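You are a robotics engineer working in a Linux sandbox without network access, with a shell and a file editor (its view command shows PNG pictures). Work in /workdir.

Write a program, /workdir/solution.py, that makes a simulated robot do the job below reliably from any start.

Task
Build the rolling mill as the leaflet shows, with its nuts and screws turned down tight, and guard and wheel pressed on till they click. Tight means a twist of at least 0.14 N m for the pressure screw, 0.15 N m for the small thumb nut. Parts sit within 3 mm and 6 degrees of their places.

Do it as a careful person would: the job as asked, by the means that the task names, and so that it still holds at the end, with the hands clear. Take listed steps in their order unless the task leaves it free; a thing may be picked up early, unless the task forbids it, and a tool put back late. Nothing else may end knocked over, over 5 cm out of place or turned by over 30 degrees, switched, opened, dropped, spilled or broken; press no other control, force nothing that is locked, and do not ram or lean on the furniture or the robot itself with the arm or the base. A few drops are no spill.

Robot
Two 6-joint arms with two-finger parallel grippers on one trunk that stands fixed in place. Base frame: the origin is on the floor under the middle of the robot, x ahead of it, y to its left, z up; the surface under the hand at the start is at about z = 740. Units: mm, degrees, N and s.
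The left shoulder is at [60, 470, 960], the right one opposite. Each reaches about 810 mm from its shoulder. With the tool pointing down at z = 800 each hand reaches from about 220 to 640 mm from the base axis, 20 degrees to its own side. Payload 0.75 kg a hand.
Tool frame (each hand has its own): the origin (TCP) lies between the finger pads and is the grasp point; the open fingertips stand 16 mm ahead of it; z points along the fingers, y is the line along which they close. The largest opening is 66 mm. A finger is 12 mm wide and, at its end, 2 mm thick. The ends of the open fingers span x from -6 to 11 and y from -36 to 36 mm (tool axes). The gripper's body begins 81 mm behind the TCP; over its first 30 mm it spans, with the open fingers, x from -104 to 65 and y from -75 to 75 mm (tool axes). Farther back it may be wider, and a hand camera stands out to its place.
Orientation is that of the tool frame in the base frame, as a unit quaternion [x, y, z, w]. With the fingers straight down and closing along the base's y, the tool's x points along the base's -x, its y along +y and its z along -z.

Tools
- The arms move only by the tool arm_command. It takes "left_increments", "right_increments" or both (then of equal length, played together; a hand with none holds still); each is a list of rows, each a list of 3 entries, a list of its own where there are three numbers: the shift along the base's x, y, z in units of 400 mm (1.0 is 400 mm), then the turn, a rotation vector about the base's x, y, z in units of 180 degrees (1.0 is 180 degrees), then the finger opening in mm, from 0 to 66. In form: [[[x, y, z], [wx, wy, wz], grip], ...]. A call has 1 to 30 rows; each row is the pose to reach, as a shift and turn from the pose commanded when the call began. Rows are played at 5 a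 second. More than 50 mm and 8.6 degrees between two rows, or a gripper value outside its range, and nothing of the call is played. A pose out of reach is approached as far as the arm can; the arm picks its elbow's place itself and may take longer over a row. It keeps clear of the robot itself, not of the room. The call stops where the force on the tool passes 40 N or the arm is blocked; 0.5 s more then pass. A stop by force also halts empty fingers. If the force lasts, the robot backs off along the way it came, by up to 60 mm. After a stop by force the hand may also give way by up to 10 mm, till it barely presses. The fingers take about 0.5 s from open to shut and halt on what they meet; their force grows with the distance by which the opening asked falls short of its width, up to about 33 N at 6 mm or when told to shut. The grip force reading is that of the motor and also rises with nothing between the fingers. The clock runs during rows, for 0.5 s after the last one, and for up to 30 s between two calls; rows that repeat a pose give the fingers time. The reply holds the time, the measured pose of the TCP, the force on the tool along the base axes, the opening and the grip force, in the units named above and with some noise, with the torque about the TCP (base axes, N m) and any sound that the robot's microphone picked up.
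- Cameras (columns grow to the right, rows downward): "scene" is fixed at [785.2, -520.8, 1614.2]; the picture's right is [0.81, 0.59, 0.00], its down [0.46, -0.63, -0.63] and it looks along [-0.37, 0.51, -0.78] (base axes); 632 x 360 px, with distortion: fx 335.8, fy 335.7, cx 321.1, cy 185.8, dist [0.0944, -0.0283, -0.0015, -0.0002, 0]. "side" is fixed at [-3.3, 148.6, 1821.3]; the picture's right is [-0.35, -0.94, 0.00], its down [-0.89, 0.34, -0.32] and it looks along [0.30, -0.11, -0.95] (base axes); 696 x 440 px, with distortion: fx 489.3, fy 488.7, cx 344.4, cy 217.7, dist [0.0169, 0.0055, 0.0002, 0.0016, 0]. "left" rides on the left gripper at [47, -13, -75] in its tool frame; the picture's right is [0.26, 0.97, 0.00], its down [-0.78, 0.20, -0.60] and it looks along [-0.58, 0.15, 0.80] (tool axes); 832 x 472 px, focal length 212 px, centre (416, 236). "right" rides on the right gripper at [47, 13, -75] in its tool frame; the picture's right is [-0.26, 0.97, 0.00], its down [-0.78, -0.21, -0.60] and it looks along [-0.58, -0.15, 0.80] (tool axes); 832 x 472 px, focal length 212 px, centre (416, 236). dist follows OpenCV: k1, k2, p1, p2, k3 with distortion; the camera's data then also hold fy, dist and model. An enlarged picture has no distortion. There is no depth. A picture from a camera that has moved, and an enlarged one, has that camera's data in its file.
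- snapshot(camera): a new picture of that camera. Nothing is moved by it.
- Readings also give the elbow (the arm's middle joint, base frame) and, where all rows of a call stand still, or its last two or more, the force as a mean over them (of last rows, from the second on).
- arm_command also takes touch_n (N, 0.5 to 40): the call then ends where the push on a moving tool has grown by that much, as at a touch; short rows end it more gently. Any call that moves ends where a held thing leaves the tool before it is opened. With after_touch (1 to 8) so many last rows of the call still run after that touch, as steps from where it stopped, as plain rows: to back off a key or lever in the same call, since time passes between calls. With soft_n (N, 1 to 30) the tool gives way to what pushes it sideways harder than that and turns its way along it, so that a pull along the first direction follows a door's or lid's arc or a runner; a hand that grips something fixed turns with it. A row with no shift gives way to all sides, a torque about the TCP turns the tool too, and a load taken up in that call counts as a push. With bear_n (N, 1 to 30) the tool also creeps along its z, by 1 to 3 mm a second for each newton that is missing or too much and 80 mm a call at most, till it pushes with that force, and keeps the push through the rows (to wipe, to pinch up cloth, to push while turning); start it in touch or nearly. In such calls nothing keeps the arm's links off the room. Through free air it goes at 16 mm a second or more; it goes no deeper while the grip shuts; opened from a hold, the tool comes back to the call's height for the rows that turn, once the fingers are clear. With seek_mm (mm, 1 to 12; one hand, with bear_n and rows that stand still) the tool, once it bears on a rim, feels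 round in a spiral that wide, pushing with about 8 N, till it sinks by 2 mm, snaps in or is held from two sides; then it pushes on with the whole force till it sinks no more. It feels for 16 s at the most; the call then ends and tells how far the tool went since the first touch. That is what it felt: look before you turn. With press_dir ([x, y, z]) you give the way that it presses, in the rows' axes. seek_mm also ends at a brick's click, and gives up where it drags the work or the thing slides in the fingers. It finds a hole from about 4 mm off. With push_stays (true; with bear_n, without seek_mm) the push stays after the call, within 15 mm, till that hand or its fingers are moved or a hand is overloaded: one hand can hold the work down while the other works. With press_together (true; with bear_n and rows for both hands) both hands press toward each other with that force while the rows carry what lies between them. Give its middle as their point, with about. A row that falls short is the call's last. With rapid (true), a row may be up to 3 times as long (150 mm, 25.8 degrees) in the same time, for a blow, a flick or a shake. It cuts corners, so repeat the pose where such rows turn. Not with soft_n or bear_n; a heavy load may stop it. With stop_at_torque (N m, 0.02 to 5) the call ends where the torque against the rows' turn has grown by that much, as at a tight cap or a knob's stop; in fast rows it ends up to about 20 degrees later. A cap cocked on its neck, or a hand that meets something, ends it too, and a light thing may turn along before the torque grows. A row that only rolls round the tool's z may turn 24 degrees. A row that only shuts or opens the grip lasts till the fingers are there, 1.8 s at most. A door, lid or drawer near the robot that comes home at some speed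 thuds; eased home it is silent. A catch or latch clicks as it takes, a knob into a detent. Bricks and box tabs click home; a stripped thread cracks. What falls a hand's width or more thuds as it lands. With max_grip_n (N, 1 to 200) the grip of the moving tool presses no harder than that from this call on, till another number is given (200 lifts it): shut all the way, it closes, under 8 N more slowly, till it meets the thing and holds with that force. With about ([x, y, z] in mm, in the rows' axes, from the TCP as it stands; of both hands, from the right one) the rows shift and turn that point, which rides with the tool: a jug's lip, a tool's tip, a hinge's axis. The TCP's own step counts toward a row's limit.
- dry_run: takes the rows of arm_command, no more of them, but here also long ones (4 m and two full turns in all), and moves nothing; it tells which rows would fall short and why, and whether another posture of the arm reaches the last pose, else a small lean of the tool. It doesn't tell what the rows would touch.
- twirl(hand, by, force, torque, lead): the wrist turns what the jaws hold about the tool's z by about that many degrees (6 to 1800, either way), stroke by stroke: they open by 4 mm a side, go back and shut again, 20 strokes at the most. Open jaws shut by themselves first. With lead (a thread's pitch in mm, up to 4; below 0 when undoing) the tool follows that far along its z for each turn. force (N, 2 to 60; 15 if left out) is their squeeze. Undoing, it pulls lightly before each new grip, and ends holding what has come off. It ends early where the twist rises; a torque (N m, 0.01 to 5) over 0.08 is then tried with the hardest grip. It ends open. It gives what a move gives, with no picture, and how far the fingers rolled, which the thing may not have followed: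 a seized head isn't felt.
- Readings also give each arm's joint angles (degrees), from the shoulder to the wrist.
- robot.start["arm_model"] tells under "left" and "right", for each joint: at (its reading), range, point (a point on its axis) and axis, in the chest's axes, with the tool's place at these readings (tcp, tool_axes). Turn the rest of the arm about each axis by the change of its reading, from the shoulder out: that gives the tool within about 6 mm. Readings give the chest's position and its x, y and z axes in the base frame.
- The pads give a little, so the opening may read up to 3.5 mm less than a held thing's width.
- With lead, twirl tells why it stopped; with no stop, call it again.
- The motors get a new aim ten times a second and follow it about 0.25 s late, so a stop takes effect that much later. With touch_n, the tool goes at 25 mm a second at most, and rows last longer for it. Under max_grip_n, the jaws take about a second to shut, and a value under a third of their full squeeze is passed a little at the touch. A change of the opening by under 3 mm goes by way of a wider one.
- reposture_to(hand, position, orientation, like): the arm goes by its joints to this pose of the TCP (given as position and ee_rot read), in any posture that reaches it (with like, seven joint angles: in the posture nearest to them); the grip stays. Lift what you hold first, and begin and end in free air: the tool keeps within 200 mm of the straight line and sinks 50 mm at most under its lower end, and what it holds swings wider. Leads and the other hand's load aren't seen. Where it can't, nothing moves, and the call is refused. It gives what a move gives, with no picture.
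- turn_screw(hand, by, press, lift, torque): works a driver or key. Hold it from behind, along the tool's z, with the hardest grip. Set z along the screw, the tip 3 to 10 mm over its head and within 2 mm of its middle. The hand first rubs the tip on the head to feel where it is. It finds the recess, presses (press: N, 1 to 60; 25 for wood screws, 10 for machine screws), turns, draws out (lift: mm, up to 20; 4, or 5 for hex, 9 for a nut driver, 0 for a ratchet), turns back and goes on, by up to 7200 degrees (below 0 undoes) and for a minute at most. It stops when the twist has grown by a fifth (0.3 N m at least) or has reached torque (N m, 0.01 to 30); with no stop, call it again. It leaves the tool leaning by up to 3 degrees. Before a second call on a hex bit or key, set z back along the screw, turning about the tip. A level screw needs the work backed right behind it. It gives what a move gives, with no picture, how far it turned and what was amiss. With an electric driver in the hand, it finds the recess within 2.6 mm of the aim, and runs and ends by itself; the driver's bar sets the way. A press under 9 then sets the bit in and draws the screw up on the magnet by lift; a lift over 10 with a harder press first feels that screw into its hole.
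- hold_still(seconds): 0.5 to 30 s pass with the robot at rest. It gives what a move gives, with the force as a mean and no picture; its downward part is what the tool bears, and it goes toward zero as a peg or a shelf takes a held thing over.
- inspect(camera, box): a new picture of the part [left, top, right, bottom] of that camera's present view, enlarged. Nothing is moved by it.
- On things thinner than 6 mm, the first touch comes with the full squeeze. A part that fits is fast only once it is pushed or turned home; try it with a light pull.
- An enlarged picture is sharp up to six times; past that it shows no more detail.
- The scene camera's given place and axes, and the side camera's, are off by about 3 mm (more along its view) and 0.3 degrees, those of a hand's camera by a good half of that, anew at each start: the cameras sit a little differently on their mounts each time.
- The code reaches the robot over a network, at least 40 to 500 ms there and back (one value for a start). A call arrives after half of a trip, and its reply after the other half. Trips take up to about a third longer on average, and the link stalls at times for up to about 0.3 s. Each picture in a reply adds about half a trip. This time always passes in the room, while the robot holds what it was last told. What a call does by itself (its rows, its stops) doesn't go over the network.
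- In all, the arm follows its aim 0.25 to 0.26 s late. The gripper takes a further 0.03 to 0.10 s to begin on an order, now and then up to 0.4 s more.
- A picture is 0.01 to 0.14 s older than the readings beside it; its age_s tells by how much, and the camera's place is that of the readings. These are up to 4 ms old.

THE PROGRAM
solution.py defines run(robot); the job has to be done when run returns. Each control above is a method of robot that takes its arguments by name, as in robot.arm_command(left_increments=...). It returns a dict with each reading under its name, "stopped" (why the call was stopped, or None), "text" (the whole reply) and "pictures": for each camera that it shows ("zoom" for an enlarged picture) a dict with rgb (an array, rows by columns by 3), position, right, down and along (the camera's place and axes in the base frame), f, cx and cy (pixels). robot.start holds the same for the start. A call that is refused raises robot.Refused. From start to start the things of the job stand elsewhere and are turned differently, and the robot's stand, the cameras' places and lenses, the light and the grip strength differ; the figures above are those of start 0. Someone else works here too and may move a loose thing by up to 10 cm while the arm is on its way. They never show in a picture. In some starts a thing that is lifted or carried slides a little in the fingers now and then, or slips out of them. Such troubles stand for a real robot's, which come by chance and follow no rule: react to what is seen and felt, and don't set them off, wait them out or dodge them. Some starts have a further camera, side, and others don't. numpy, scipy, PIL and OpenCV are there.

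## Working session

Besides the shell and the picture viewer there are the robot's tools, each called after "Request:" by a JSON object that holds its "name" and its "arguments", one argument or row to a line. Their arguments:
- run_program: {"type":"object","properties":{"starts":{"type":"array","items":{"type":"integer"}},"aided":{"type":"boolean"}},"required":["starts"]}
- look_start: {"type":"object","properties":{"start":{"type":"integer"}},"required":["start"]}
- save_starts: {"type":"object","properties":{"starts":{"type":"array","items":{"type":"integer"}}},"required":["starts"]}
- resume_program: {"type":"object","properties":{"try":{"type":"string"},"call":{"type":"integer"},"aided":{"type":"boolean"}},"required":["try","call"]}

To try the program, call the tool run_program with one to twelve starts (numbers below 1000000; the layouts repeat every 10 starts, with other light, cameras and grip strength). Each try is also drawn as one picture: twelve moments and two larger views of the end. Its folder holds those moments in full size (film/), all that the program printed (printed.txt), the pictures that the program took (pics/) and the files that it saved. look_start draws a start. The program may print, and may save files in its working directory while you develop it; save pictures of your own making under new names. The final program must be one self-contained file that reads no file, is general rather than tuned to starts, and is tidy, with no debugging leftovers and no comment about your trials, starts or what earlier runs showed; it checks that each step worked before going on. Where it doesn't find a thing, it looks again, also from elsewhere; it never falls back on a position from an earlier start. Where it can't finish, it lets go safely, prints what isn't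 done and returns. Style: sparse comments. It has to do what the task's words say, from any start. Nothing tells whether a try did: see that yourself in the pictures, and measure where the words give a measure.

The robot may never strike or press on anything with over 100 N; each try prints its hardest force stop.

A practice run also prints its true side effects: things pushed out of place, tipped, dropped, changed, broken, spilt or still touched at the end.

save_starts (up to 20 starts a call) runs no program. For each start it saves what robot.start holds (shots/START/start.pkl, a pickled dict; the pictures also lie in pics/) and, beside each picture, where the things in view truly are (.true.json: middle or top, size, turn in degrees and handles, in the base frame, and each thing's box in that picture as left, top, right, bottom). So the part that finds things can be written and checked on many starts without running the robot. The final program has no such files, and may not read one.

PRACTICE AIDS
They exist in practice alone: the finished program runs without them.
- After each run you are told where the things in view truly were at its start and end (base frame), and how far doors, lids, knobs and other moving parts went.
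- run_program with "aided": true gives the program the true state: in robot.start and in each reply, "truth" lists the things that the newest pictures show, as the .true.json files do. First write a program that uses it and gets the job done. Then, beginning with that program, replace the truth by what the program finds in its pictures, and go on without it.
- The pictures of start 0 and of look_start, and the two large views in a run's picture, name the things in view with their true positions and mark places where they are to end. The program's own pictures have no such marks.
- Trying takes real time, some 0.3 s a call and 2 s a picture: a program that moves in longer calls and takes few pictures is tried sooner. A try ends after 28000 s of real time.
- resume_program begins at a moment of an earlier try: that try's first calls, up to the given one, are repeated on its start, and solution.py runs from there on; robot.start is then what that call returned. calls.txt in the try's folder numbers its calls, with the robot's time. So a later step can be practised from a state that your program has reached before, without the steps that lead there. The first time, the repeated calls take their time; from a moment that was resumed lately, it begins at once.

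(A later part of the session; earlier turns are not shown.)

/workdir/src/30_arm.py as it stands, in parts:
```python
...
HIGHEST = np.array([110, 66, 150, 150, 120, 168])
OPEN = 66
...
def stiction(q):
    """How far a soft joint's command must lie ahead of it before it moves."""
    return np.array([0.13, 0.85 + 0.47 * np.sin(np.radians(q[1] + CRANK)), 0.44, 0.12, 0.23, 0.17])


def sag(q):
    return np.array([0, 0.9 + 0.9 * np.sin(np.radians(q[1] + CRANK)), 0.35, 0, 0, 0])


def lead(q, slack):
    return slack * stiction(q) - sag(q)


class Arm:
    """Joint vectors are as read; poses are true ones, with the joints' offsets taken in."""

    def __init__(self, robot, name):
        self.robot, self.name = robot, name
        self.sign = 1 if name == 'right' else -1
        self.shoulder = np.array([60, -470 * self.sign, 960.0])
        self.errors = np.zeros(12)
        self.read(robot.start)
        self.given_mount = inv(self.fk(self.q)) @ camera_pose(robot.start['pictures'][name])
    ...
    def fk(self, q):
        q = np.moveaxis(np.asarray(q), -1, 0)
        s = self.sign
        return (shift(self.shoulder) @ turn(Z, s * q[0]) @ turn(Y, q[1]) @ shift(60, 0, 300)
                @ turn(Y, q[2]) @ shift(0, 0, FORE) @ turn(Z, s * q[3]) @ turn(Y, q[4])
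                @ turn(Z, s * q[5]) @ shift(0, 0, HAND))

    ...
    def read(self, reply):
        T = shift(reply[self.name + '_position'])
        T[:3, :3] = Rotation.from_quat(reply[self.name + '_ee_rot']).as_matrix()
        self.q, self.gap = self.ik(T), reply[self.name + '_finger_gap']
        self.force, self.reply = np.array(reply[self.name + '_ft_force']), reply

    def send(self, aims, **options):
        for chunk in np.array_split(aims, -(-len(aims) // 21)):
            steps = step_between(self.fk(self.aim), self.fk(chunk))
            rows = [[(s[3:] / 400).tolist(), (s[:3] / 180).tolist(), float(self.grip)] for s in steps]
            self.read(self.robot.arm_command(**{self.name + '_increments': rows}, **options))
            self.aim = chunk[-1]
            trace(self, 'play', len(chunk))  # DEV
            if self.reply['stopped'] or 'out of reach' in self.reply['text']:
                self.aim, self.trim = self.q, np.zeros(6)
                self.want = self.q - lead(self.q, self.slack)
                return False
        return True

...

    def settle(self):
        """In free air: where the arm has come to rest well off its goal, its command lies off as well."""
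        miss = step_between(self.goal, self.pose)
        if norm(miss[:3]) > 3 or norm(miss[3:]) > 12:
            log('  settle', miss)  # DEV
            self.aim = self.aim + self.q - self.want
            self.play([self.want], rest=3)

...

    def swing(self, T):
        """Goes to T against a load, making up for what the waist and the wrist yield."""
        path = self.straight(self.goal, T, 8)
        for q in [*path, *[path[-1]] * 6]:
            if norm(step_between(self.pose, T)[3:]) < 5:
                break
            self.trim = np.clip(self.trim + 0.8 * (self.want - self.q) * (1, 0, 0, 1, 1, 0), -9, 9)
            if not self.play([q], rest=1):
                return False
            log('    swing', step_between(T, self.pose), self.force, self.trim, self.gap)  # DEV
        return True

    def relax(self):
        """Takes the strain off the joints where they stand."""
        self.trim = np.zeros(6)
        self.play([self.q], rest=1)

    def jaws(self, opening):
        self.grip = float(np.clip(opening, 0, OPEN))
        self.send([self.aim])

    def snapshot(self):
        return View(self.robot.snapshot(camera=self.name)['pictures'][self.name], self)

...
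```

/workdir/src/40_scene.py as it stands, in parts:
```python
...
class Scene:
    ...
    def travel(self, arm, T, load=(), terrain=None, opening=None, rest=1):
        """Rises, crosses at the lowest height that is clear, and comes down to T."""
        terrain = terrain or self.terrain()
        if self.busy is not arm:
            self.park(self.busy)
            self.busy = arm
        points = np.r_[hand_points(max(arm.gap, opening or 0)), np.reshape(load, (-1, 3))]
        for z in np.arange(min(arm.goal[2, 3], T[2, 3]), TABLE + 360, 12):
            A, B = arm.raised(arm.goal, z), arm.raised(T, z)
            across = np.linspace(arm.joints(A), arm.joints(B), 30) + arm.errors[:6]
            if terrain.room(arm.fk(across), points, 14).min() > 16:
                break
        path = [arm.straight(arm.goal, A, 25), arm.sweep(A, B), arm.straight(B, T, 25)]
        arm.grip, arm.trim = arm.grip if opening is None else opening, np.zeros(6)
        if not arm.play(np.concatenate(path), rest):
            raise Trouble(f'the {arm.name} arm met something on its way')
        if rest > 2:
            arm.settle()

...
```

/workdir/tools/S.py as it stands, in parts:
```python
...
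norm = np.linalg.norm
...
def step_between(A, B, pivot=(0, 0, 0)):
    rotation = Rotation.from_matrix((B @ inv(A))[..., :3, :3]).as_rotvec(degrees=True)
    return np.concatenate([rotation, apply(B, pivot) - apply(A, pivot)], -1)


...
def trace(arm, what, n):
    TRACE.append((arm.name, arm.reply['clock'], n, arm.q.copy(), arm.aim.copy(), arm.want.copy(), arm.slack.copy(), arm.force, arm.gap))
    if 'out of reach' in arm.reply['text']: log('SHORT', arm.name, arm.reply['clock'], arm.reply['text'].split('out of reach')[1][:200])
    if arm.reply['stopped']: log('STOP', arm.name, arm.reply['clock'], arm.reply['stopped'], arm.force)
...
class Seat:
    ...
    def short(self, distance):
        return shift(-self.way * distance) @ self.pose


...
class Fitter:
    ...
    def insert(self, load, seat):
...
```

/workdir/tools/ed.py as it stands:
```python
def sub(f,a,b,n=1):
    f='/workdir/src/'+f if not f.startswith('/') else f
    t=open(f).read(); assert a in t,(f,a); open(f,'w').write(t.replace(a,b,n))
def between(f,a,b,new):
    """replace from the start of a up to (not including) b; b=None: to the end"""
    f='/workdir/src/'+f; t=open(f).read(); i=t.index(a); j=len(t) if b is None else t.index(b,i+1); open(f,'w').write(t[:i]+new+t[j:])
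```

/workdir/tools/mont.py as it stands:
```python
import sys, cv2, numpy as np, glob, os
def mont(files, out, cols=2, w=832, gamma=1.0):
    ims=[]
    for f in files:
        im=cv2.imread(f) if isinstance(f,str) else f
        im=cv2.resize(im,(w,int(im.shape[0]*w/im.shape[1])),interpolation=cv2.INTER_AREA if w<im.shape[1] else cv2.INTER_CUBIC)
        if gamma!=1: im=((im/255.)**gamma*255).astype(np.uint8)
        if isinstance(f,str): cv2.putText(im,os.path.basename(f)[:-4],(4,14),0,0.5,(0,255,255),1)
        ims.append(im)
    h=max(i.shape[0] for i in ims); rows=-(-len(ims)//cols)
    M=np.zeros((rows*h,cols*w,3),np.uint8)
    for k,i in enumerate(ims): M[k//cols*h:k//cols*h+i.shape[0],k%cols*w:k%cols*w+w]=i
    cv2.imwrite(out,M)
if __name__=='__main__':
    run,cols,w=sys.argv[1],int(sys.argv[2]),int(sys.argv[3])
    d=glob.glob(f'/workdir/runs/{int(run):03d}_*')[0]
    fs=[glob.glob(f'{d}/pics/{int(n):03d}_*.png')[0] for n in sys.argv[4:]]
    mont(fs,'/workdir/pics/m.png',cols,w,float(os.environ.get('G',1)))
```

```bash
cd /workdir; cat src/20_vision.py src/25_finding.py src/42_survey.py; cat tools/R tools/L tools/off.py tools/ov.py
```

```text
# ---------------------------------------------------------------- pictures

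class View:
    """One picture of a hand camera, or a scaled part of it."""

    def __init__(self, picture, arm):
        self.rgb, self.f = picture['rgb'], picture['f']
        self.centre = np.array([picture['cx'], picture['cy']]) - 0.5
        self.arm, self.fingers = arm, finger_shape(round(arm.gap))
        self.joints = arm.ik(camera_pose(picture) @ inv(arm.given_mount))
        self.tool, self.pose = arm.true_poses(self.joints)
        self.levels = {}

    def local(self, points):
        return (points - self.pose[:3, 3]) @ self.pose[:3, :3]

    def project(self, points):
        local = self.local(points)
        return self.centre + self.f * local[..., :2] / np.maximum(local[..., 2:], 5)

    def scale(self, point):
        """Pixels per mm at that point."""
        return self.f / max(self.local(point)[2], 5)

    def ground(self, pixels, z):
        flat = (np.asarray(pixels, float) - self.centre) / self.f
        rays = flat @ self.pose[:3, :2].T + self.pose[:3, 2]
        return self.pose[:3, 3] + rays * (z - self.pose[2, 3]) / np.minimum(rays[..., 2:], -1e-3)

    def within(self, pixels, border=3):
        return ((pixels > border) & (pixels < np.array(self.rgb.shape[1::-1]) - border - 1)).all(-1)

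    def sees(self, points, others=()):
        seen = self.within(self.project(points)) & (self.local(points)[:, 2] > 25)
        eye = self.pose[:3, 3]
        rays = unit(points - eye)
        for shape, T in [(self.fingers, self.tool), *others]:
            middle = apply(T, shape.centre) - eye
            near = seen & (norm(np.cross(rays, middle), axis=-1) < shape.radius)
            if near.any():
                seen[near] = ~shape.hides(apply(inv(T), points[near]), apply(inv(T), eye))
        return seen

    def edges(self, shape, T, others=()):
        """Visible edge points, their pixels and normals, and the share of edges not hidden."""
        points, along = shape.outline(apply(inv(T), self.pose[:3, 3]))
        points, along = apply(T, points), along @ T[:3, :3].T
        seen = self.sees(points, others)
        points, along = points[seen], along[seen]
        pixels = self.project(points)
        normals = unit(self.project(points + 0.1 * along) - pixels)[:, ::-1] * (1, -1)
        return points, pixels, normals, seen.mean() if len(seen) else 0.0

    def silhouette(self, *things):
        canvas = np.zeros(self.rgb.shape[:2], 'u1')
        for shape, T in things:
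            pixels = np.round(np.clip(self.project(apply(T, shape.corners)), -1e4, 1e4) * 8).astype('i4')
            for solid in np.split(pixels, np.cumsum([len(s) for s in shape.solids[:-1]])):
                cv2.fillConvexPoly(canvas, cv2.convexHull(solid), 1, shift=3)
        return canvas

    def uncovered(self, things=(), margin=0):
        """Where neither the fingers nor those things are in the picture."""
        return grown(self.silhouette((self.fingers, self.tool), *things), margin) == 0

    def aimed(self, point, scale, size):
        """A small view from the same place straight at the point, and a warp of pictures into it."""
        view = copy.copy(self)
        local = self.local(point)
        view.pose, view.f = self.pose @ swing(Z, local), scale * norm(local)
        view.centre, view.rgb = np.full(2, size // 2), np.zeros((size, size, 3), 'u1')
        rays = np.dstack([*(np.mgrid[:size, :size][::-1] - size // 2), np.full((size, size), view.f)])
        source = self.project(apply(view.pose, rays)).astype('f4')
        blur = 0.3 + 0.4 * self.scale(point) / scale
        return view, lambda image: cv2.remap(cv2.GaussianBlur(image.astype('f4'), (0, 0), blur),
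                                             source, None, cv2.INTER_LINEAR)

    def level(self, k):
        """The picture halved k times, and the contrast that its grain alone gives."""
        if k not in self.levels:
            if k:
                image = cv2.pyrDown(self.level(k - 1)[0])
            else:
                image = cv2.GaussianBlur(16 * np.sqrt(self.rgb.astype('f4') + 5), (0, 0), 0.8)
            grain = np.median(norm(image[::3, 2::3] - image[::3, :-2:3], axis=2))
            self.levels[k] = image, 1.5 * grain + 3
        return self.levels[k]

    def steps(self, pixels, normals, reach):
        """Offsets and weights of the strongest contrasts within reach along each normal."""
        k = int(np.clip(np.ceil(np.log2(reach / 10)), 0, 4))
        image, grain = self.level(k)
        count = max(3, int(np.ceil(reach / 2 ** k)))
        line = pixels[:, None] / 2 ** k + np.arange(-count - 2, count + 3)[:, None] * normals[:, None]
        profile = 0
        for aside in (-1.5, 0, 1.5):
            grid = (line + aside * (normals[:, None, ::-1] * (1, -1))).astype('f4')
            profile = profile + cv2.remap(image, grid, None, cv2.INTER_LINEAR,
                                          borderMode=cv2.BORDER_REPLICATE) / 3
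        contrast = norm(profile[:, 2:] - profile[:, :-2], axis=2)
        a, b, c = contrast[:, :-2], contrast[:, 1:-1], contrast[:, 2:]
        peaks = np.where((b > a) & (b >= c), b, 0)
        best = np.argsort(-peaks, 1)[:, :3]
        a, b, c, peaks = (np.take_along_axis(v, best, 1) for v in (a, b, c, peaks))
        offsets = best - count + np.clip(0.5 * (a - c) / (a - 2 * b + c - 1e-6), -0.5, 0.5)
        return offsets * 2 ** k, peaks ** 2 / (peaks ** 2 + grain ** 2)


def camera_pose(picture):
    T = shift(picture['position'])
    axes = np.transpose([picture['right'], picture['down'], picture['along']])
    T[:3, :3] = Rotation.from_matrix(axes).as_matrix()
    return T


ON_TABLE = np.diag([4, 4, 0, 0, 0, 0.1])


class Fit:
    """A pose drawn to the edges in some views; the prior is a weight matrix on the step from it."""

    def __init__(self, shape, start, views, reach=3.0, others=(), prior=None):
        self.pose, self.score, self.seen = start, 0.0, 0.0
        self.weight = np.zeros((6, 6))
        prior = np.zeros((6, 6)) if prior is None else prior
        damping = np.diag([(shape.radius / 57) ** 2] * 3 + [1] * 3) * 0.02
        for reach in [*np.geomspace(max(reach, 1.0), 1.0, 2 + int(np.log2(max(reach, 1)))), 0.8]:
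            rows = [self.measure(shape, view, reach, others) for view in views]
            rows = [row for row in rows if row]
            if not rows:
                self.score = 0.0
                return
            slopes, offsets, strength, finest, seen = (np.concatenate(v) for v in zip(*rows))
            step, home = np.zeros(6), step_between(self.pose, start, shape.centre)
            for width in np.geomspace(reach / 2, reach / 5, 6):
                width = np.maximum(width, finest)[:, None]
                errors = (offsets - (slopes @ step)[:, None]) / width
                weights = strength * np.exp(-errors ** 2 / 2)
                weights /= (weights.sum(1, keepdims=True) + 0.2) * 12 * width ** 2
                self.weight = slopes.T @ (slopes * weights.sum(1, keepdims=True))
                step = np.linalg.solve(self.weight + prior + damping,
                                       slopes.T @ (weights * offsets).sum(1) + prior @ home)
            self.pose = nudged(self.pose, step, shape.centre)
        self.score = (strength * np.exp(-errors ** 2 / 6)).max(1).mean()
        self.seen = seen.mean()

    def measure(self, shape, view, reach, others):
        points, pixels, normals, seen = view.edges(shape, self.pose, others)
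        if len(points) < 15:
            return None
        middle = apply(self.pose, shape.centre)
        scale, local = view.scale(middle), view.local(points)
        offsets, strength = view.steps(pixels, normals, reach * scale)
        depth = local[:, 2:]
        push = np.c_[normals, -(normals * local[:, :2] / depth).sum(1)] @ view.pose[:3, :3].T
        slopes = np.c_[np.radians(np.cross(points - middle, push)), push]
        return slopes, offsets * depth / view.f, strength, np.full(len(points), 0.7 / scale), [seen]


def search(shape, view, mask, blob, attitudes, others=(), keep=3, floor=TABLE):
    """Fits of a shape to a blob of a mask, from those attitudes that cover and match it best."""
    seed = view.ground(np.argwhere(blob).mean(0)[::-1], floor + shape.centre[2])
    small, warp = view.aimed(seed, 28 / shape.radius, 130)
    votes = warp(view.uncovered(others) * (2.0 * mask - 1))
    slants, nudges = slant_maps(warp(view.level(0)[0])), np.mgrid[-3:4, -3:4].reshape(2, -1).T

    def slid(T, pixels):
        middle = apply(T, shape.centre)
        return shift(small.ground(small.project(middle) + pixels, middle[2]) - middle) @ T

    def cover(T):
        stamp = small.silhouette((shape, T))
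        x, y, w, h = cv2.boundingRect(stamp)
        if not w * h:
            return 0.0, T
        covers = cv2.matchTemplate(votes, stamp[y:y + h, x:x + w].astype('f4'), cv2.TM_CCORR)
        _, best, _, at = cv2.minMaxLoc(covers)
        return best, slid(T, np.subtract(at, (x, y)))

    def match(covered, T):
        _, pixels, normals, _ = small.edges(shape, T, others)
        if len(pixels) < 15:
            return 0.0, T
        at = np.clip(np.round(pixels).astype(int) + nudges[:, None], 0, 129)
        slant = np.round(np.arctan2(normals[:, 1], normals[:, 0]) * 8 / np.pi).astype(int) % 8
        matches = slants[slant, at[..., 1], at[..., 0]].mean(1)
        return matches.max() * covered, slid(T, nudges[matches.argmax()])

    def ranked(entries):
        return [T for _, T in sorted(entries, key=lambda entry: -entry[0])]

    poses = [resting(shape, attitude, seed, floor) for attitude in attitudes]
    poses = ranked(cover(slid(T, small.centre - small.project(apply(T, shape.centre)))) for T in poses)
    poses = ranked(match(*cover(T)) for T in poses[:14 * keep])
    return [Fit(shape, T, [view], shape.radius / 9, others) for T in poses[:keep]]


def resting(shape, attitude, spot, floor=TABLE):
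    about = attitude @ shift(-shape.centre)
    return shift(spot[0], spot[1], floor - apply(about, shape.corners)[:, 2].min()) @ about


def slant_maps(image):
    """For eight edge slants, how much each pixel lies on such an edge."""
    gx, gy = cv2.Sobel(image, -1, 1, 0) / 4, cv2.Sobel(image, -1, 0, 1) / 4
    maps = []
    for a in np.arange(8) * np.pi / 8:
        across = norm(gx * np.cos(a) + gy * np.sin(a), axis=2)
        contrast = np.maximum(across - norm(gy * np.cos(a) - gx * np.sin(a), axis=2), 0)
        maps.append(cv2.GaussianBlur((contrast / (contrast + 12)).astype('f4'), (0, 0), 0.7))
    return np.array(maps)


def blobs(mask, least):
    count, labels, stats, _ = cv2.connectedComponentsWithStats(mask.astype('u1'))
    order = sorted(range(1, count), key=lambda k: -stats[k, cv2.CC_STAT_AREA])
    return [labels == k for k in order if stats[k, cv2.CC_STAT_AREA] >= least]



# Log red over green and log green over blue, taken from the table's.
HUES = {'table': [(0, 0), (-0.03, 0.02)],
        'wood': [(0.3, 0.18), (0.34, 0.26), (0.39, 0.38), (0.45, 0.5), (0.2, 0.12), (0.22, 0.04)],
        'copper': [(0.47, 0.32), (0.56, 0.38), (0.66, 0.5), (0.8, 0.72)],
        'brass': [(0.11, 0.3), (0.22, 0.45), (0.33, 0.62), (0.45, 0.85), (0.4, 1.3)],
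        'red': [(0.6, 0.08), (0.8, 0.15), (1.2, 0.3)],
        'grey': [(0.08, -0.15), (0.12, -0.09)],
        'blue': [(-0.08, -0.3), (-0.25, -0.6)]}


def hue_table():
    cells = np.dstack(np.mgrid[-128:128, -128:128]) / 80
    return np.argmin([norm(cells[:, :, None] - hues, axis=3).min(2) for hues in HUES.values()], 0)


HUE_TABLE = hue_table()


def hues(view, blur):
    red, green, blue = np.moveaxis(np.log(cv2.GaussianBlur(view.rgb.astype('f4'), (0, 0), blur) + 6), -1, 0)
    return np.dstack([red - green, green - blue])


def colours(view):
    """A mask for each of the colours of HUES."""
    cells = (hues(view, 0.7 + view.f / 1500) - view.arm.table_hue) * 80 + 128.5
    labels = HUE_TABLE[tuple(np.moveaxis(np.clip(cells, 0, 255).astype(int), -1, 0))]
    masks = {name: (labels == k).astype('u1') for k, name in enumerate(HUES)}
    light = cv2.GaussianBlur(view.rgb[..., 1], (0, 0), 1)
    usual = np.median(np.append(light[labels < 2], 100))
    masks['dark'] = masks['grey'] & (light < 0.85 * usual)
    return masks


def grown(mask, pixels):
    """Dilated by so many pixels, or eroded for a number below 0."""
    disc = cv2.getStructuringElement(cv2.MORPH_ELLIPSE, (2 * int(abs(pixels) + 0.5) + 1,) * 2)
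    return (cv2.dilate if pixels > 0 else cv2.erode)(mask.astype('u1'), disc)


# ---------------------------------------------------------------- telling parts apart

class Part:
    """pose is in the base frame while the part lies loose; seat, on the frame, once it is fitted."""

    def __init__(self, kind, pose, quality, view):
        self.kind, self.pose, self.quality, self.seat = kind, pose, quality, None
        ray = self.middle - view.pose[:3, 3]
        self.spread = (0.014 * norm(ray)) ** 2 * np.eye(3) + 0.04 ** 2 * np.outer(ray, ray)
        self.view = view  # DEV

    @property
    def thing(self):
        return self.kind.shape, self.pose

    @property
    def middle(self):
        return apply(self.pose, self.kind.shape.centre)

    def correct(self, offset, spread):
        gain = self.spread @ np.linalg.inv(self.spread + spread)
        self.pose, self.spread = shift(gain @ offset) @ self.pose, self.spread - gain @ self.spread

    def ground(self):
        """Draws the estimate along its line of sight to about the table's height."""
        lowest = apply(self.pose, self.kind.shape.corners)[:, 2].min()
        self.correct(Z * (TABLE + 6 - lowest), np.diag([1e6, 1e6, 36]))

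    def same_as(self, other):
        gap = other.middle - self.middle
        spread = self.spread + other.spread + (self.kind.shape.radius / 8) ** 2 * np.eye(3)
        return self.kind.colour == other.kind.colour and gap @ np.linalg.solve(spread, gap) < 11


def likeness(kind, fit, view, mask, others):
    """0 to 1: the edges match, the colour fills the outline, and it stops there."""
    if not fit.score or apply(fit.pose, kind.shape.corners)[:, 2].min() < TABLE - 14:
        return 0.0
    scale = view.scale(apply(fit.pose, kind.shape.centre))
    body = view.silhouette((kind.shape, fit.pose))
    free = view.uncovered(others)
    inside = (body > 0) & free
    around = (grown(body, 3.5 * scale) > grown(body, scale)) & free
    if not inside.any() or not around.any():
        return 0.0
    fit.info = (fit.score, mask[inside].mean(), mask[around].mean(), fit.seen)  # DEV
    return fit.score * np.sqrt(mask[inside].mean()) * (1 - mask[around].mean()) * min(fit.seen / 0.85, 1)


def blob_area(view, blob):
    return blob.sum() / view.scale(view.ground(np.argwhere(blob).mean(0)[::-1], TABLE + 15)) ** 2


def part_sized(view, blob, masks):
    if not 90 < blob_area(view, blob) < 14000 or not grown(blob, -1).any():
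        return False
    return (masks['table'] | masks['wood'])[grown(blob, 4) > grown(blob, 1)].mean() > 0.25
< truncated lines 319-323 >
... in kinds if blob_area(view, blob) > 0.25 * kind.shape.radius ** 2]
    found = []
    for leaning in (False, True):
        for kind in kinds:
            for fit in search(kind.shape, view, mask, blob, kind.attitudes(leaning), others, 3, TABLE + 5):
                share = view.silhouette((kind.shape, fit.pose))[blob].mean()
                found.append((likeness(kind, fit, view, mask, others), share ** 0.3, kind, fit))
        quality, _, kind, fit = max(found, key=lambda f: f[0] * f[1], default=(0, 0, None, None))
        if not 0.25 < quality < 0.58:
            break
    log('  rec', leaning, [(f[2].name[:6], round(float(f[0]), 2)) for f in sorted(found, key=lambda f: -f[0] * f[1])[:5]], np.array(getattr(fit, 'info', 0)))  # DEV
    return Part(kind, fit.pose, quality, view) if quality > 0.4 else None


def roller_kind(view, pose):
    """The two rollers differ only by the long one's end; None where that is out of sight."""
    points = apply(pose, grid((66, 84), 1, 1, 2))
    if view.sees(points).mean() < 0.6:
        return None
    columns, rows = np.round(view.project(points[view.sees(points)])).astype(int).T
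    return LONG if colours(view)['grey'][rows, columns].mean() > 0.5 else SHORT


def carried_over(mask, view, zoom):
    """A mask of a whole view, as it lies in an enlarged part of it."""
    factor = zoom.f / view.f
    warp = np.c_[factor * np.eye(2), zoom.centre - factor * view.centre]
    return cv2.warpAffine(mask.astype('u1'), warp, zoom.rgb.shape[1::-1]) > 0

    def spot(self, view, within=520):
        """Identifies whatever has a part's colour in a whole view and is not yet accounted for."""
        ground = view.ground(np.dstack(np.mgrid[:472, :832][::-1]), TABLE + 10)
        near = (ground[..., 0] > 200) & (norm(ground - view.pose[:3, 3], axis=2) < within)
        masks = colours(view)
        for colour in ('red', 'grey', 'dark', 'brass', 'copper'):
            kinds = [SCREW, YOKE] if colour == 'dark' else [k for k in KINDS if k.colour == colour]
            tried = np.zeros(near.shape, bool)
            for _ in range(12):
                open_to = near & ~tried & view.uncovered(self.sure_things(), 3)
                blob = next((b for b in blobs(masks[colour] & open_to, 12) if part_sized(view, b, masks)), None)
                if blob is None:
                    break
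                pixels = np.argwhere(blob)[:, ::-1]
                slack = 14 * view.scale(ground[blob].mean(0))
                zoom = view.arm.zoom(np.r_[pixels - slack, pixels + slack])
                part = self.identify(zoom, colour, carried_over(grown(blob, 1), view, zoom), kinds)
                tried |= blob if part is None else view.silhouette(part.thing) > 0
                if part:
                    self.enter(part)

    def sure_things(self):
        return self.things(but=[part for part in self.parts if part.quality < 0.58], boards=False)

    def identify(self, view, colour, region, kinds):
        others, mask = self.sure_things(), colours(view)[colour]
        blob = (mask > 0) & region & view.uncovered(others)
        part = recognise(view, mask, blob, kinds, others) if blob.sum() > 50 else None
        if part is None or view.silhouette(part.thing)[blob].mean() < 0.1:
            return None
        if part.kind in (LONG, SHORT):
            part.kind = roller_kind(view.arm.close_up(LONG.shape, part.pose), part.pose)
        return part if part.kind else None

    def enter(self, part):
        """Adds a sighting to the parts, as a new one or as a second view of a known one."""
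        rivals = [other for other in self.parts if other.same_as(part)]
        if any(other.seat is not None for other in rivals):
            return
        if not rivals:
            part.ground()
        best = max(rivals + [part], key=lambda p: p.quality)
        for other in rivals + [part]:
            if other is not best and other.kind is best.kind:
                best.correct(other.middle - best.middle, other.spread)
        self.parts = [other for other in self.parts if other not in rivals] + [best]

    def missing(self):
        """Keeps the likeliest parts of each kind, and names the kinds of which some are not found."""
        self.parts = [part for kind in KINDS for part in
                      sorted((p for p in self.parts if p.kind is kind), key=lambda p: -p.quality)[:kind.count]]
        return [kind for kind in KINDS
                if sum(p.kind is kind and p.quality > 0.47 for p in self.parts) < kind.count]

    def overview(self, arm, x, y, pitch, yaw=0):
        T = shift(x, -y * arm.sign, TABLE + 255) @ turn(Z, yaw * arm.sign) @ turn(Y, -pitch) @ DOWN
        if arm.strain(T) == np.inf:
            return
        self.travel(arm, T, opening=OPEN, rest=2)
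        view = arm.snapshot()
        if arm.table_hue is None:
            arm.table_hue = table_hue(view)
        self.overviews.append(view)
        self.spot(view)

    def survey(self):
        for arm in self.arms[::-1]:
            for x, pitch in ((400, 0), (255, 0), (490, 14), (500, 32)):
                self.overview(arm, x, 270, pitch)
        self.chart()
        self.seek()
        self.chart()

    def seek(self):
        """Looks from more and more places until every part is accounted for."""
        places = [(400, 270, 0), (255, 270, 0), (470, 270, 14), (480, 270, 32), (330, 90, 5, 40),
                  (440, 110, 25, 40), (270, 470, 0), (440, 470, 8), (540, 450, 25), (250, 90, 0, 40),
                  (380, 300, 10, 60), (380, 300, 10, -60)]
        for place, arm in itertools.product(places[4:] + places[:4], self.arms):
            if not self.missing():
                return
            self.overview(arm, *place)

    def chart(self):
        """Works out the boards' places, the table's extent, and what else stands on it."""
        self.missing()
        masks = [colours(view) for view in self.overviews]
        wood = charted(self.overviews, [m['wood'] for m in masks], TABLE + 8) > 0.3
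        outlines = [cv2.minAreaRect(CELLS[blob].astype('f4')) for blob in blobs(grown(grown(wood, -2), 2), 1200)[:3]]
        poses = [shift(*centre, TABLE) @ turn(Z, slant + k * 90) for centre, _, slant in outlines for k in range(4)]
        self.boards = []
        for shape, kind, holder in zip(BOARDS, (LONG, WHEEL), ((35, 5, 33), (90, -92, 56))):
            for part in [part for part in self.parts if part.kind is kind][:bool(poses)]:
                T = min(poses, key=lambda T: norm(apply(T, holder) - part.middle))
                views = sorted(self.overviews, key=lambda v: -v.edges(shape, T)[3] * v.scale(T[:3, 3]))
                fit = Fit(shape, T, views[:1], 14, self.things(boards=False), prior=ON_TABLE)
                log('board', fit.score, fit.seen, step_between(T, fit.pose), fit.pose[:3, 3], heading(fit.pose))  # DEV
                self.boards.append((shape, levelled(fit.pose)))
        bare = [grown(grown(m['table'], -1), 1) | ~view.uncovered(self.things(), 3)
                for view, m in zip(self.overviews, masks)]
        clear = blobs(grown(grown(charted(self.overviews, bare, TABLE) > 0.45, -2), 2), 1)[0]
        top = np.zeros(clear.shape, 'u1')
        footprint(top, CELLS[clear], 1, CELL)
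        self.inland = CELL * cv2.distanceTransform(grown(top, 1), cv2.DIST_L2, 5)
        unknown = grown(grown((top.cumsum(0) > 3) & ~clear, -7), 7)
        rise = np.zeros(unknown.shape, 'f4')
        for k in range(1, len(rise)):
            rise[k] = unknown[k] * np.clip(rise[k - 1] + 1.8 * CELL, 15, 260)
        self.backdrop = TABLE + rise

    def floor(self, points):
        """The height of the table, or of a board, under each point."""
        heights = np.full(len(points), TABLE)
        for shape, T in self.boards:
            heights[(abs(apply(inv(T), points)[:, :2]) < shape.solids[0].max(0)[:2]).all(1)] += 8.6
        return heights

    def bedded(self, part):
        """A part's pose without the few mm by which it seems to float or to sink into its floor."""
        corners = apply(part.pose, part.kind.shape.corners)
        gap = (corners[:, 2] - self.floor(corners)).min()
        return shift(0, 0, -gap if abs(gap) < 6 else 0) @ part.pose

    def examine(self, arm, part, reach=12):
        """Measures a loose part anew from where the hand is; False if it is not there."""
        kind, others = part.kind, self.things(but=[part], boards=False)
        view = arm.close_up(kind.shape, part.pose, reach)
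        mask, outline = colours(view)[kind.colour], view.silhouette(part.thing)
        blob = (grown(outline, reach * view.scale(part.middle) / 3) & mask & view.uncovered(others)) > 0
        if blob.sum() < 50:
            return False
        lowest = apply(part.pose, kind.shape.corners)[:, 2].min()
        fits = search(kind.shape, view, mask, blob, [placed(part.pose, 0)], others, 1, lowest)
        fits.append(Fit(kind.shape, part.pose, [view], reach / 2, others))
        fit = max(fits, key=lambda fit: likeness(kind, fit, view, mask, others))
        seen = Part(kind, fit.pose, likeness(kind, fit, view, mask, others), view)
        if seen.quality < 0.58:
            again = recognise(view, mask, blob, [kind], others)
            seen = again if again and again.quality > 1.1 * seen.quality else seen
        log('  examine', kind.name, seen.quality, np.array(getattr(fit, 'info', 0)), step_between(part.pose, seen.pose, kind.shape.centre))  # DEV
        show(view, [seen.thing], others)  # DEV
        if seen.quality < 0.33:
            return False
        part.pose, part.spread, part.quality = seen.pose, seen.spread, max(seen.quality, 0.6)
        return True

    def review(self, arm, target):
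        """Measures anew what stands close to a part that is about to be grasped."""
        for part in [p for p in self.parts if p is not target and p.seat is None]:
            corners = apply(part.pose, part.kind.shape.corners)
            close = target.kind.shape.distance(apply(inv(target.pose), corners)).min() < 30
            if close and arm.sees(corners).mean() > 0.7 and not self.examine(arm, part):
                self.parts.remove(part)

    def sight_frame(self, arm, focus, load=(), reach=6):
        """The frame's pose as this hand's camera has it, with most weight on the given points of it."""
        others = self.things(but=[FRAME], boards=False) + list(load)
        views = [arm.snapshot(), arm.zoom(arm.pixels(apply(self.frame, focus)))]
        fit = Fit(FRAME, self.frame, views[:1], reach, others, ON_TABLE)
        fit = Fit(FRAME, fit.pose, views, 1.5, others, ON_TABLE)
        log('  frame', fit.score, fit.seen, step_between(self.frame, fit.pose, np.mean(focus, 0)))  # DEV
        [show(view, [(FRAME, fit.pose)] + list(load), others) for view in views]  # DEV
        return fit


def levelled(T):
    return shift(*T[:2, 3], TABLE) @ turn(Z, heading(T))


def table_hue(view):
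    ground = view.ground(np.dstack(np.mgrid[:472, :832][::-1]), TABLE)
    shades = hues(view, 1)[view.uncovered(margin=4) & (abs(ground[..., :2] - (480, 0)) < (140, 560)).all(2)]
    return np.median(shades[(shades[:, 0] < 0.03) & (shades[:, 1] > -0.12)], 0)


def blue(view):
    red, green, blue = np.moveaxis(np.log(cv2.GaussianBlur(view.rgb, (0, 0), 1.0) + 6.0), -1, 0)
    return ((blue - red > 0.3) & (blue - green > 0.12)).astype('f4')
#!/bin/bash
# R STATEPATH 'python statements using f, sc' : builds a resume program
cat > /workdir/mains/r.py <<EOT


def run(robot):
    f=load_state(Counting(robot),'/workdir/runs/$1.pkl'); sc=f.scene
    def go():
$(echo "$2" | sed 's/^/        /')
    guarded(go)
EOT
cd /workdir; python3 build.py mains/r.py; python3 -c "
import pickle; print('resume call',pickle.load(open('/workdir/runs/$1.pkl','rb'))['ncalls'])"
#!/bin/bash
# L RUN [start] : filtered log
d=$(ls -d /workdir/runs/$(printf %03d $1)_start${2:-*} | head -1); grep -v '^ rec\|^ *\[o\|^note\|^    creep\|^  rec' $d/log.txt | cut -c1-${W:-210}
"""offline access to a run's pictures with its calibration"""
import os,sys,pickle,glob,json,types
os.chdir('/workdir/tools')
from S import *
import S
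from mont import mont
S.log=lambda *a:None
def rundirs(run): return sorted(glob.glob(f'/workdir/runs/{int(run):03d}_start*'),key=lambda d:int(d.split('start')[-1]))
def picture(f):
    p=json.load(open(f[:-4]+'.json')); p['rgb']=cv2.imread(f)[:,:,::-1].copy(); return p
def arms_of(d):
    c=pickle.load(open(d+'/cal.pkl','rb')); rb=types.SimpleNamespace(start=pickle.load(open('/workdir/shots/0/start.pkl','rb')))
    sc=Scene(rb)
    for a,e,m in zip(sc.arms,c['errors'],c['mount']): a.errors=e; a.given_mount=m; a.gap=66
    sc.frames=[c['frame']]
    if '/015_' in d:
        sc.sightings=[(s[0],0,*s[2:]) for s in c['sight']]; sc.adjust(); sc.adjust()
    return sc,c
def overlay(view,things,gamma=.8,others=(),k=1):
    im=((view.rgb[:,:,::-1]/255.)**gamma*255).astype('u1').copy(); im=cv2.resize(im,None,fx=k,fy=k,interpolation=cv2.INTER_CUBIC)
    for sh,T in things:
        for x,y in (view.edges(sh,T,[o for o in others if o[1] is not T])[1]+.5)*k-.5: cv2.circle(im,(int(x*16),int(y*16)),13,(0,255,0),-1,cv2.LINE_AA,4)
    return im
def truth(n):
    o={}
    for f in glob.glob(f'/workdir/shots/{n%10}/pics/*.true.json'):
        j=json.load(open(f)); j=j['things'] if isinstance(j,dict) and 'things' in j else j
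        for t in j: o[(t['name'],tuple(t['centre']))]=t
    return list(o.values())
def view_of(run,n,arm):
    return View(picture(glob.glob(f'{rundirs(run)[0]}/pics/{n:03d}_*.png')[0]),arm)
def tri(*obs):
    A=np.zeros((3,3)); b=np.zeros(3)
    for v,uv in obs:
        d=unit(v.ground(uv,0)-v.pose[:3,3]); M=np.eye(3)-np.outer(d,d); A+=M; b+=M@v.pose[:3,3]
    return np.linalg.solve(A,b)
def scene_of(n):
    sc,c=arms_of(rundirs(15)[n]); s=pickle.load(open(f'/workdir/tools/scene{n}.pkl','rb'))
    v=types.SimpleNamespace(pose=shift(400,0,1050))
    sc.parts=[Part(KINDS[k],T,q,v) for k,T,q in s['parts']]; sc.boards=[(BOARDS[k],T) for k,T in s['boards']]; sc.backdrop,sc.inland=s['backdrop'],s['inland']; sc.missing(); return sc
def state_of(path):
    rb=types.SimpleNamespace(start=None); return load_state(rb,path)
def surveyed(n): return state_of(f'/workdir/runs/020_start{20+n}/surveyed.pkl')
"""ov.py RUN[:START] cols width n n n -> pics/m.png (overlays)"""
import sys,glob,cv2,numpy as np
r=sys.argv[1].split(':'); d=glob.glob(f'/workdir/runs/{int(r[0]):03d}_start{r[1] if r[1:] else "*"}')[0]; cols,w=int(sys.argv[2]),int(sys.argv[3])
ims=[]
for n in sys.argv[4:]:
    f=glob.glob(f'{d}/pics/{int(n[1:]):03d}_*.png')[0] if n[0]=='p' else sorted(glob.glob(f'{d}/film/*'))[int(n[1:])] if n[0]=='f' else f'{d}/o{int(n):03d}.jpg'
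    im=cv2.imread(f); im=cv2.resize(im,(w,w*472//832),interpolation=cv2.INTER_AREA); cv2.putText(im,n,(4,16),0,.55,(0,255,255),1); ims.append(im)
while len(ims)%cols: ims.append(0*ims[0])
cv2.imwrite('/workdir/pics/m.png',np.vstack([np.hstack(ims[i:i+cols]) for i in range(0,len(ims),cols)]))
```

View /workdir/start0/pics/000_side.png

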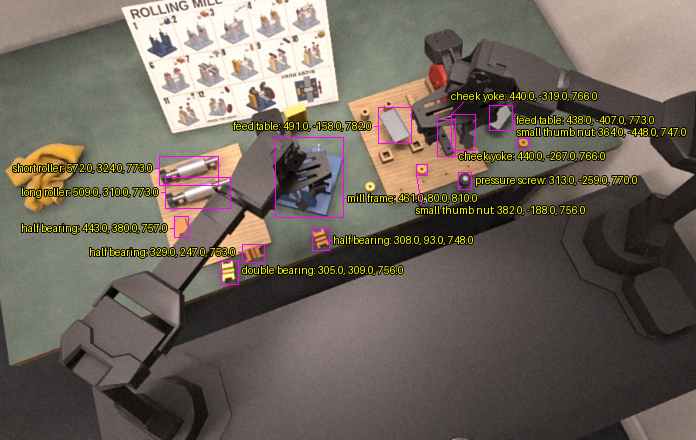

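```bash
cd /workdir; cp src/55_haul.py old/55_haul_shoves.py; cat > /tmp/e1.py <<'EOF'
import sys; sys.path.insert(0,'/workdir/tools')
from ed import *
between('30_arm.py','    def send(self, aims, **options):','    def settle(self):','''    def aims(self, path):
        """The commands for some joint vectors: each joint is led by its stiction the way that it moves."""
        aims = [self.aim]
        for q in path:
            self.slack = np.clip(self.slack + (q - self.want) / 0.12, -1, 1)
            self.want = np.array(q)
            aim = self.want + self.trim + lead(q, self.slack)
            step = step_between(self.fk(aims[-1]), self.fk(aim))
            count = int(max(norm(step[:3]) / 8.2, norm(step[3:]) / 47)) + 1
            aims += list(np.linspace(aims[-1], aim, count + 1)[1:])
        return aims[1:]

    def rows(self, aims):
        steps = step_between(self.fk(self.aim), self.fk(aims))
        self.aim = aims[-1]
        return [[(s[3:] / 400).tolist(), (s[:3] / 180).tolist(), float(self.grip)] for s in steps]

    def halted(self):
        """After a stop, the robot's command is the pose that it reads."""
        self.aim, self.want, self.trim = self.q, self.q, np.zeros(6)
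        self.slack = np.clip(sag(self.q) / stiction(self.q), -1, 1)

    def play(self, path, rest=0, **options):
        return send({self: self.aims(path)}, rest, **options)

''')
between('30_arm.py','    def swing(self, T):','    def snapshot(self):','''    def relax(self):
        """Takes the strain off the joints where they stand."""
        self.want, self.slack, self.trim = self.q, np.zeros(6), np.zeros(6)
        self.play([self.q], rest=1)

    def jaws(self, opening):
        self.grip = float(np.clip(opening, 0, OPEN))
        send({self: [self.aim]})

''')
sub('30_arm.py','''class Arm:
''','''def send(moves, rest=0, **options):
    """Plays the commands of one arm or of both together; False if they are cut short."""
    count = max(map(len, moves.values())) + rest
    for chunk in np.array_split(np.arange(count), -(-count // 21)):
        rows = {arm.name + '_increments': arm.rows(np.take(aims, chunk, 0, mode='clip')) for arm, aims in moves.items()}
        reply = next(iter(moves)).robot.arm_command(**rows, **options)
        for arm in moves:
            arm.read(reply)
            trace(arm, 'play', len(chunk))  # DEV
        if reply['stopped'] or 'out of reach' in reply['text']:
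            for arm in moves:
                arm.halted()
            return False
    return True


class Arm:
''')
sub('40_scene.py','''        if not arm.play(np.concatenate(path), rest):''','''        if not arm.play(np.minimum(np.concatenate(path), HIGHEST + 2), rest):''')
EOF
python3 /tmp/e1.py; cat tools/ed.py tools/hl.py; grep -n "stopped\|STOP" runs/023_start25/log.txt | head; python3 - <<'EOF'
import re
t=open('/workdir/runs/023_start25/calls.txt').read().splitlines()
print(len(t)); print('\n'.join(l[:200] for l in t[-5:]))
EOF
```

```text
def sub(f,a,b,n=1):
    f='/workdir/src/'+f if not f.startswith('/') else f
    t=open(f).read(); assert a in t,(f,a); open(f,'w').write(t.replace(a,b,n))
def between(f,a,b,new):
    """replace from the start of a up to (not including) b; b=None: to the end"""
    f='/workdir/src/'+f; t=open(f).read(); i=t.index(a); j=len(t) if b is None else t.index(b,i+1); open(f,'w').write(t[:i]+new+t[j:])
from off import *
import time
np.set_printoptions(linewidth=200,suppress=True,precision=1)
t=time.time(); print(len(Shoves().tools),time.time()-t)
for n in map(int,sys.argv[1:] or range(10)):
    S.log=lambda *a:None; f=surveyed(n); sc=f.scene; t=time.time(); S.log=lambda *a:print(n,sc.frame[:2,3],round(heading(sc.frame)),*[round(float(x),1) if isinstance(x,float) else x for x in a],end=' ')
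    h=f.planner.haul(); print(f'{time.time()-t:.1f}s')
17:STOP right 223.90 stopped in row 2 (right hand): the arm was blocked (hand on something outside); the commanded pose is now the measured one [-0.7 -2.5 0. ]
38:STOP right 260.60 stopped in row 1 (right hand): the arm was blocked (hand on something outside); the commanded pose is now the measured one [ 4.9 4.4 -1.3]
57:STOP left 293.00 stopped in row 2 (left hand): the arm was blocked (hand on something outside); the commanded pose is now the measured one [-1.8 0.2 0.8]
220
216 311.1 s arm_command
217 312.1 s arm_command
218 313.8 s arm_command
219 318.4 s arm_command
220 320.6 s arm_command
```

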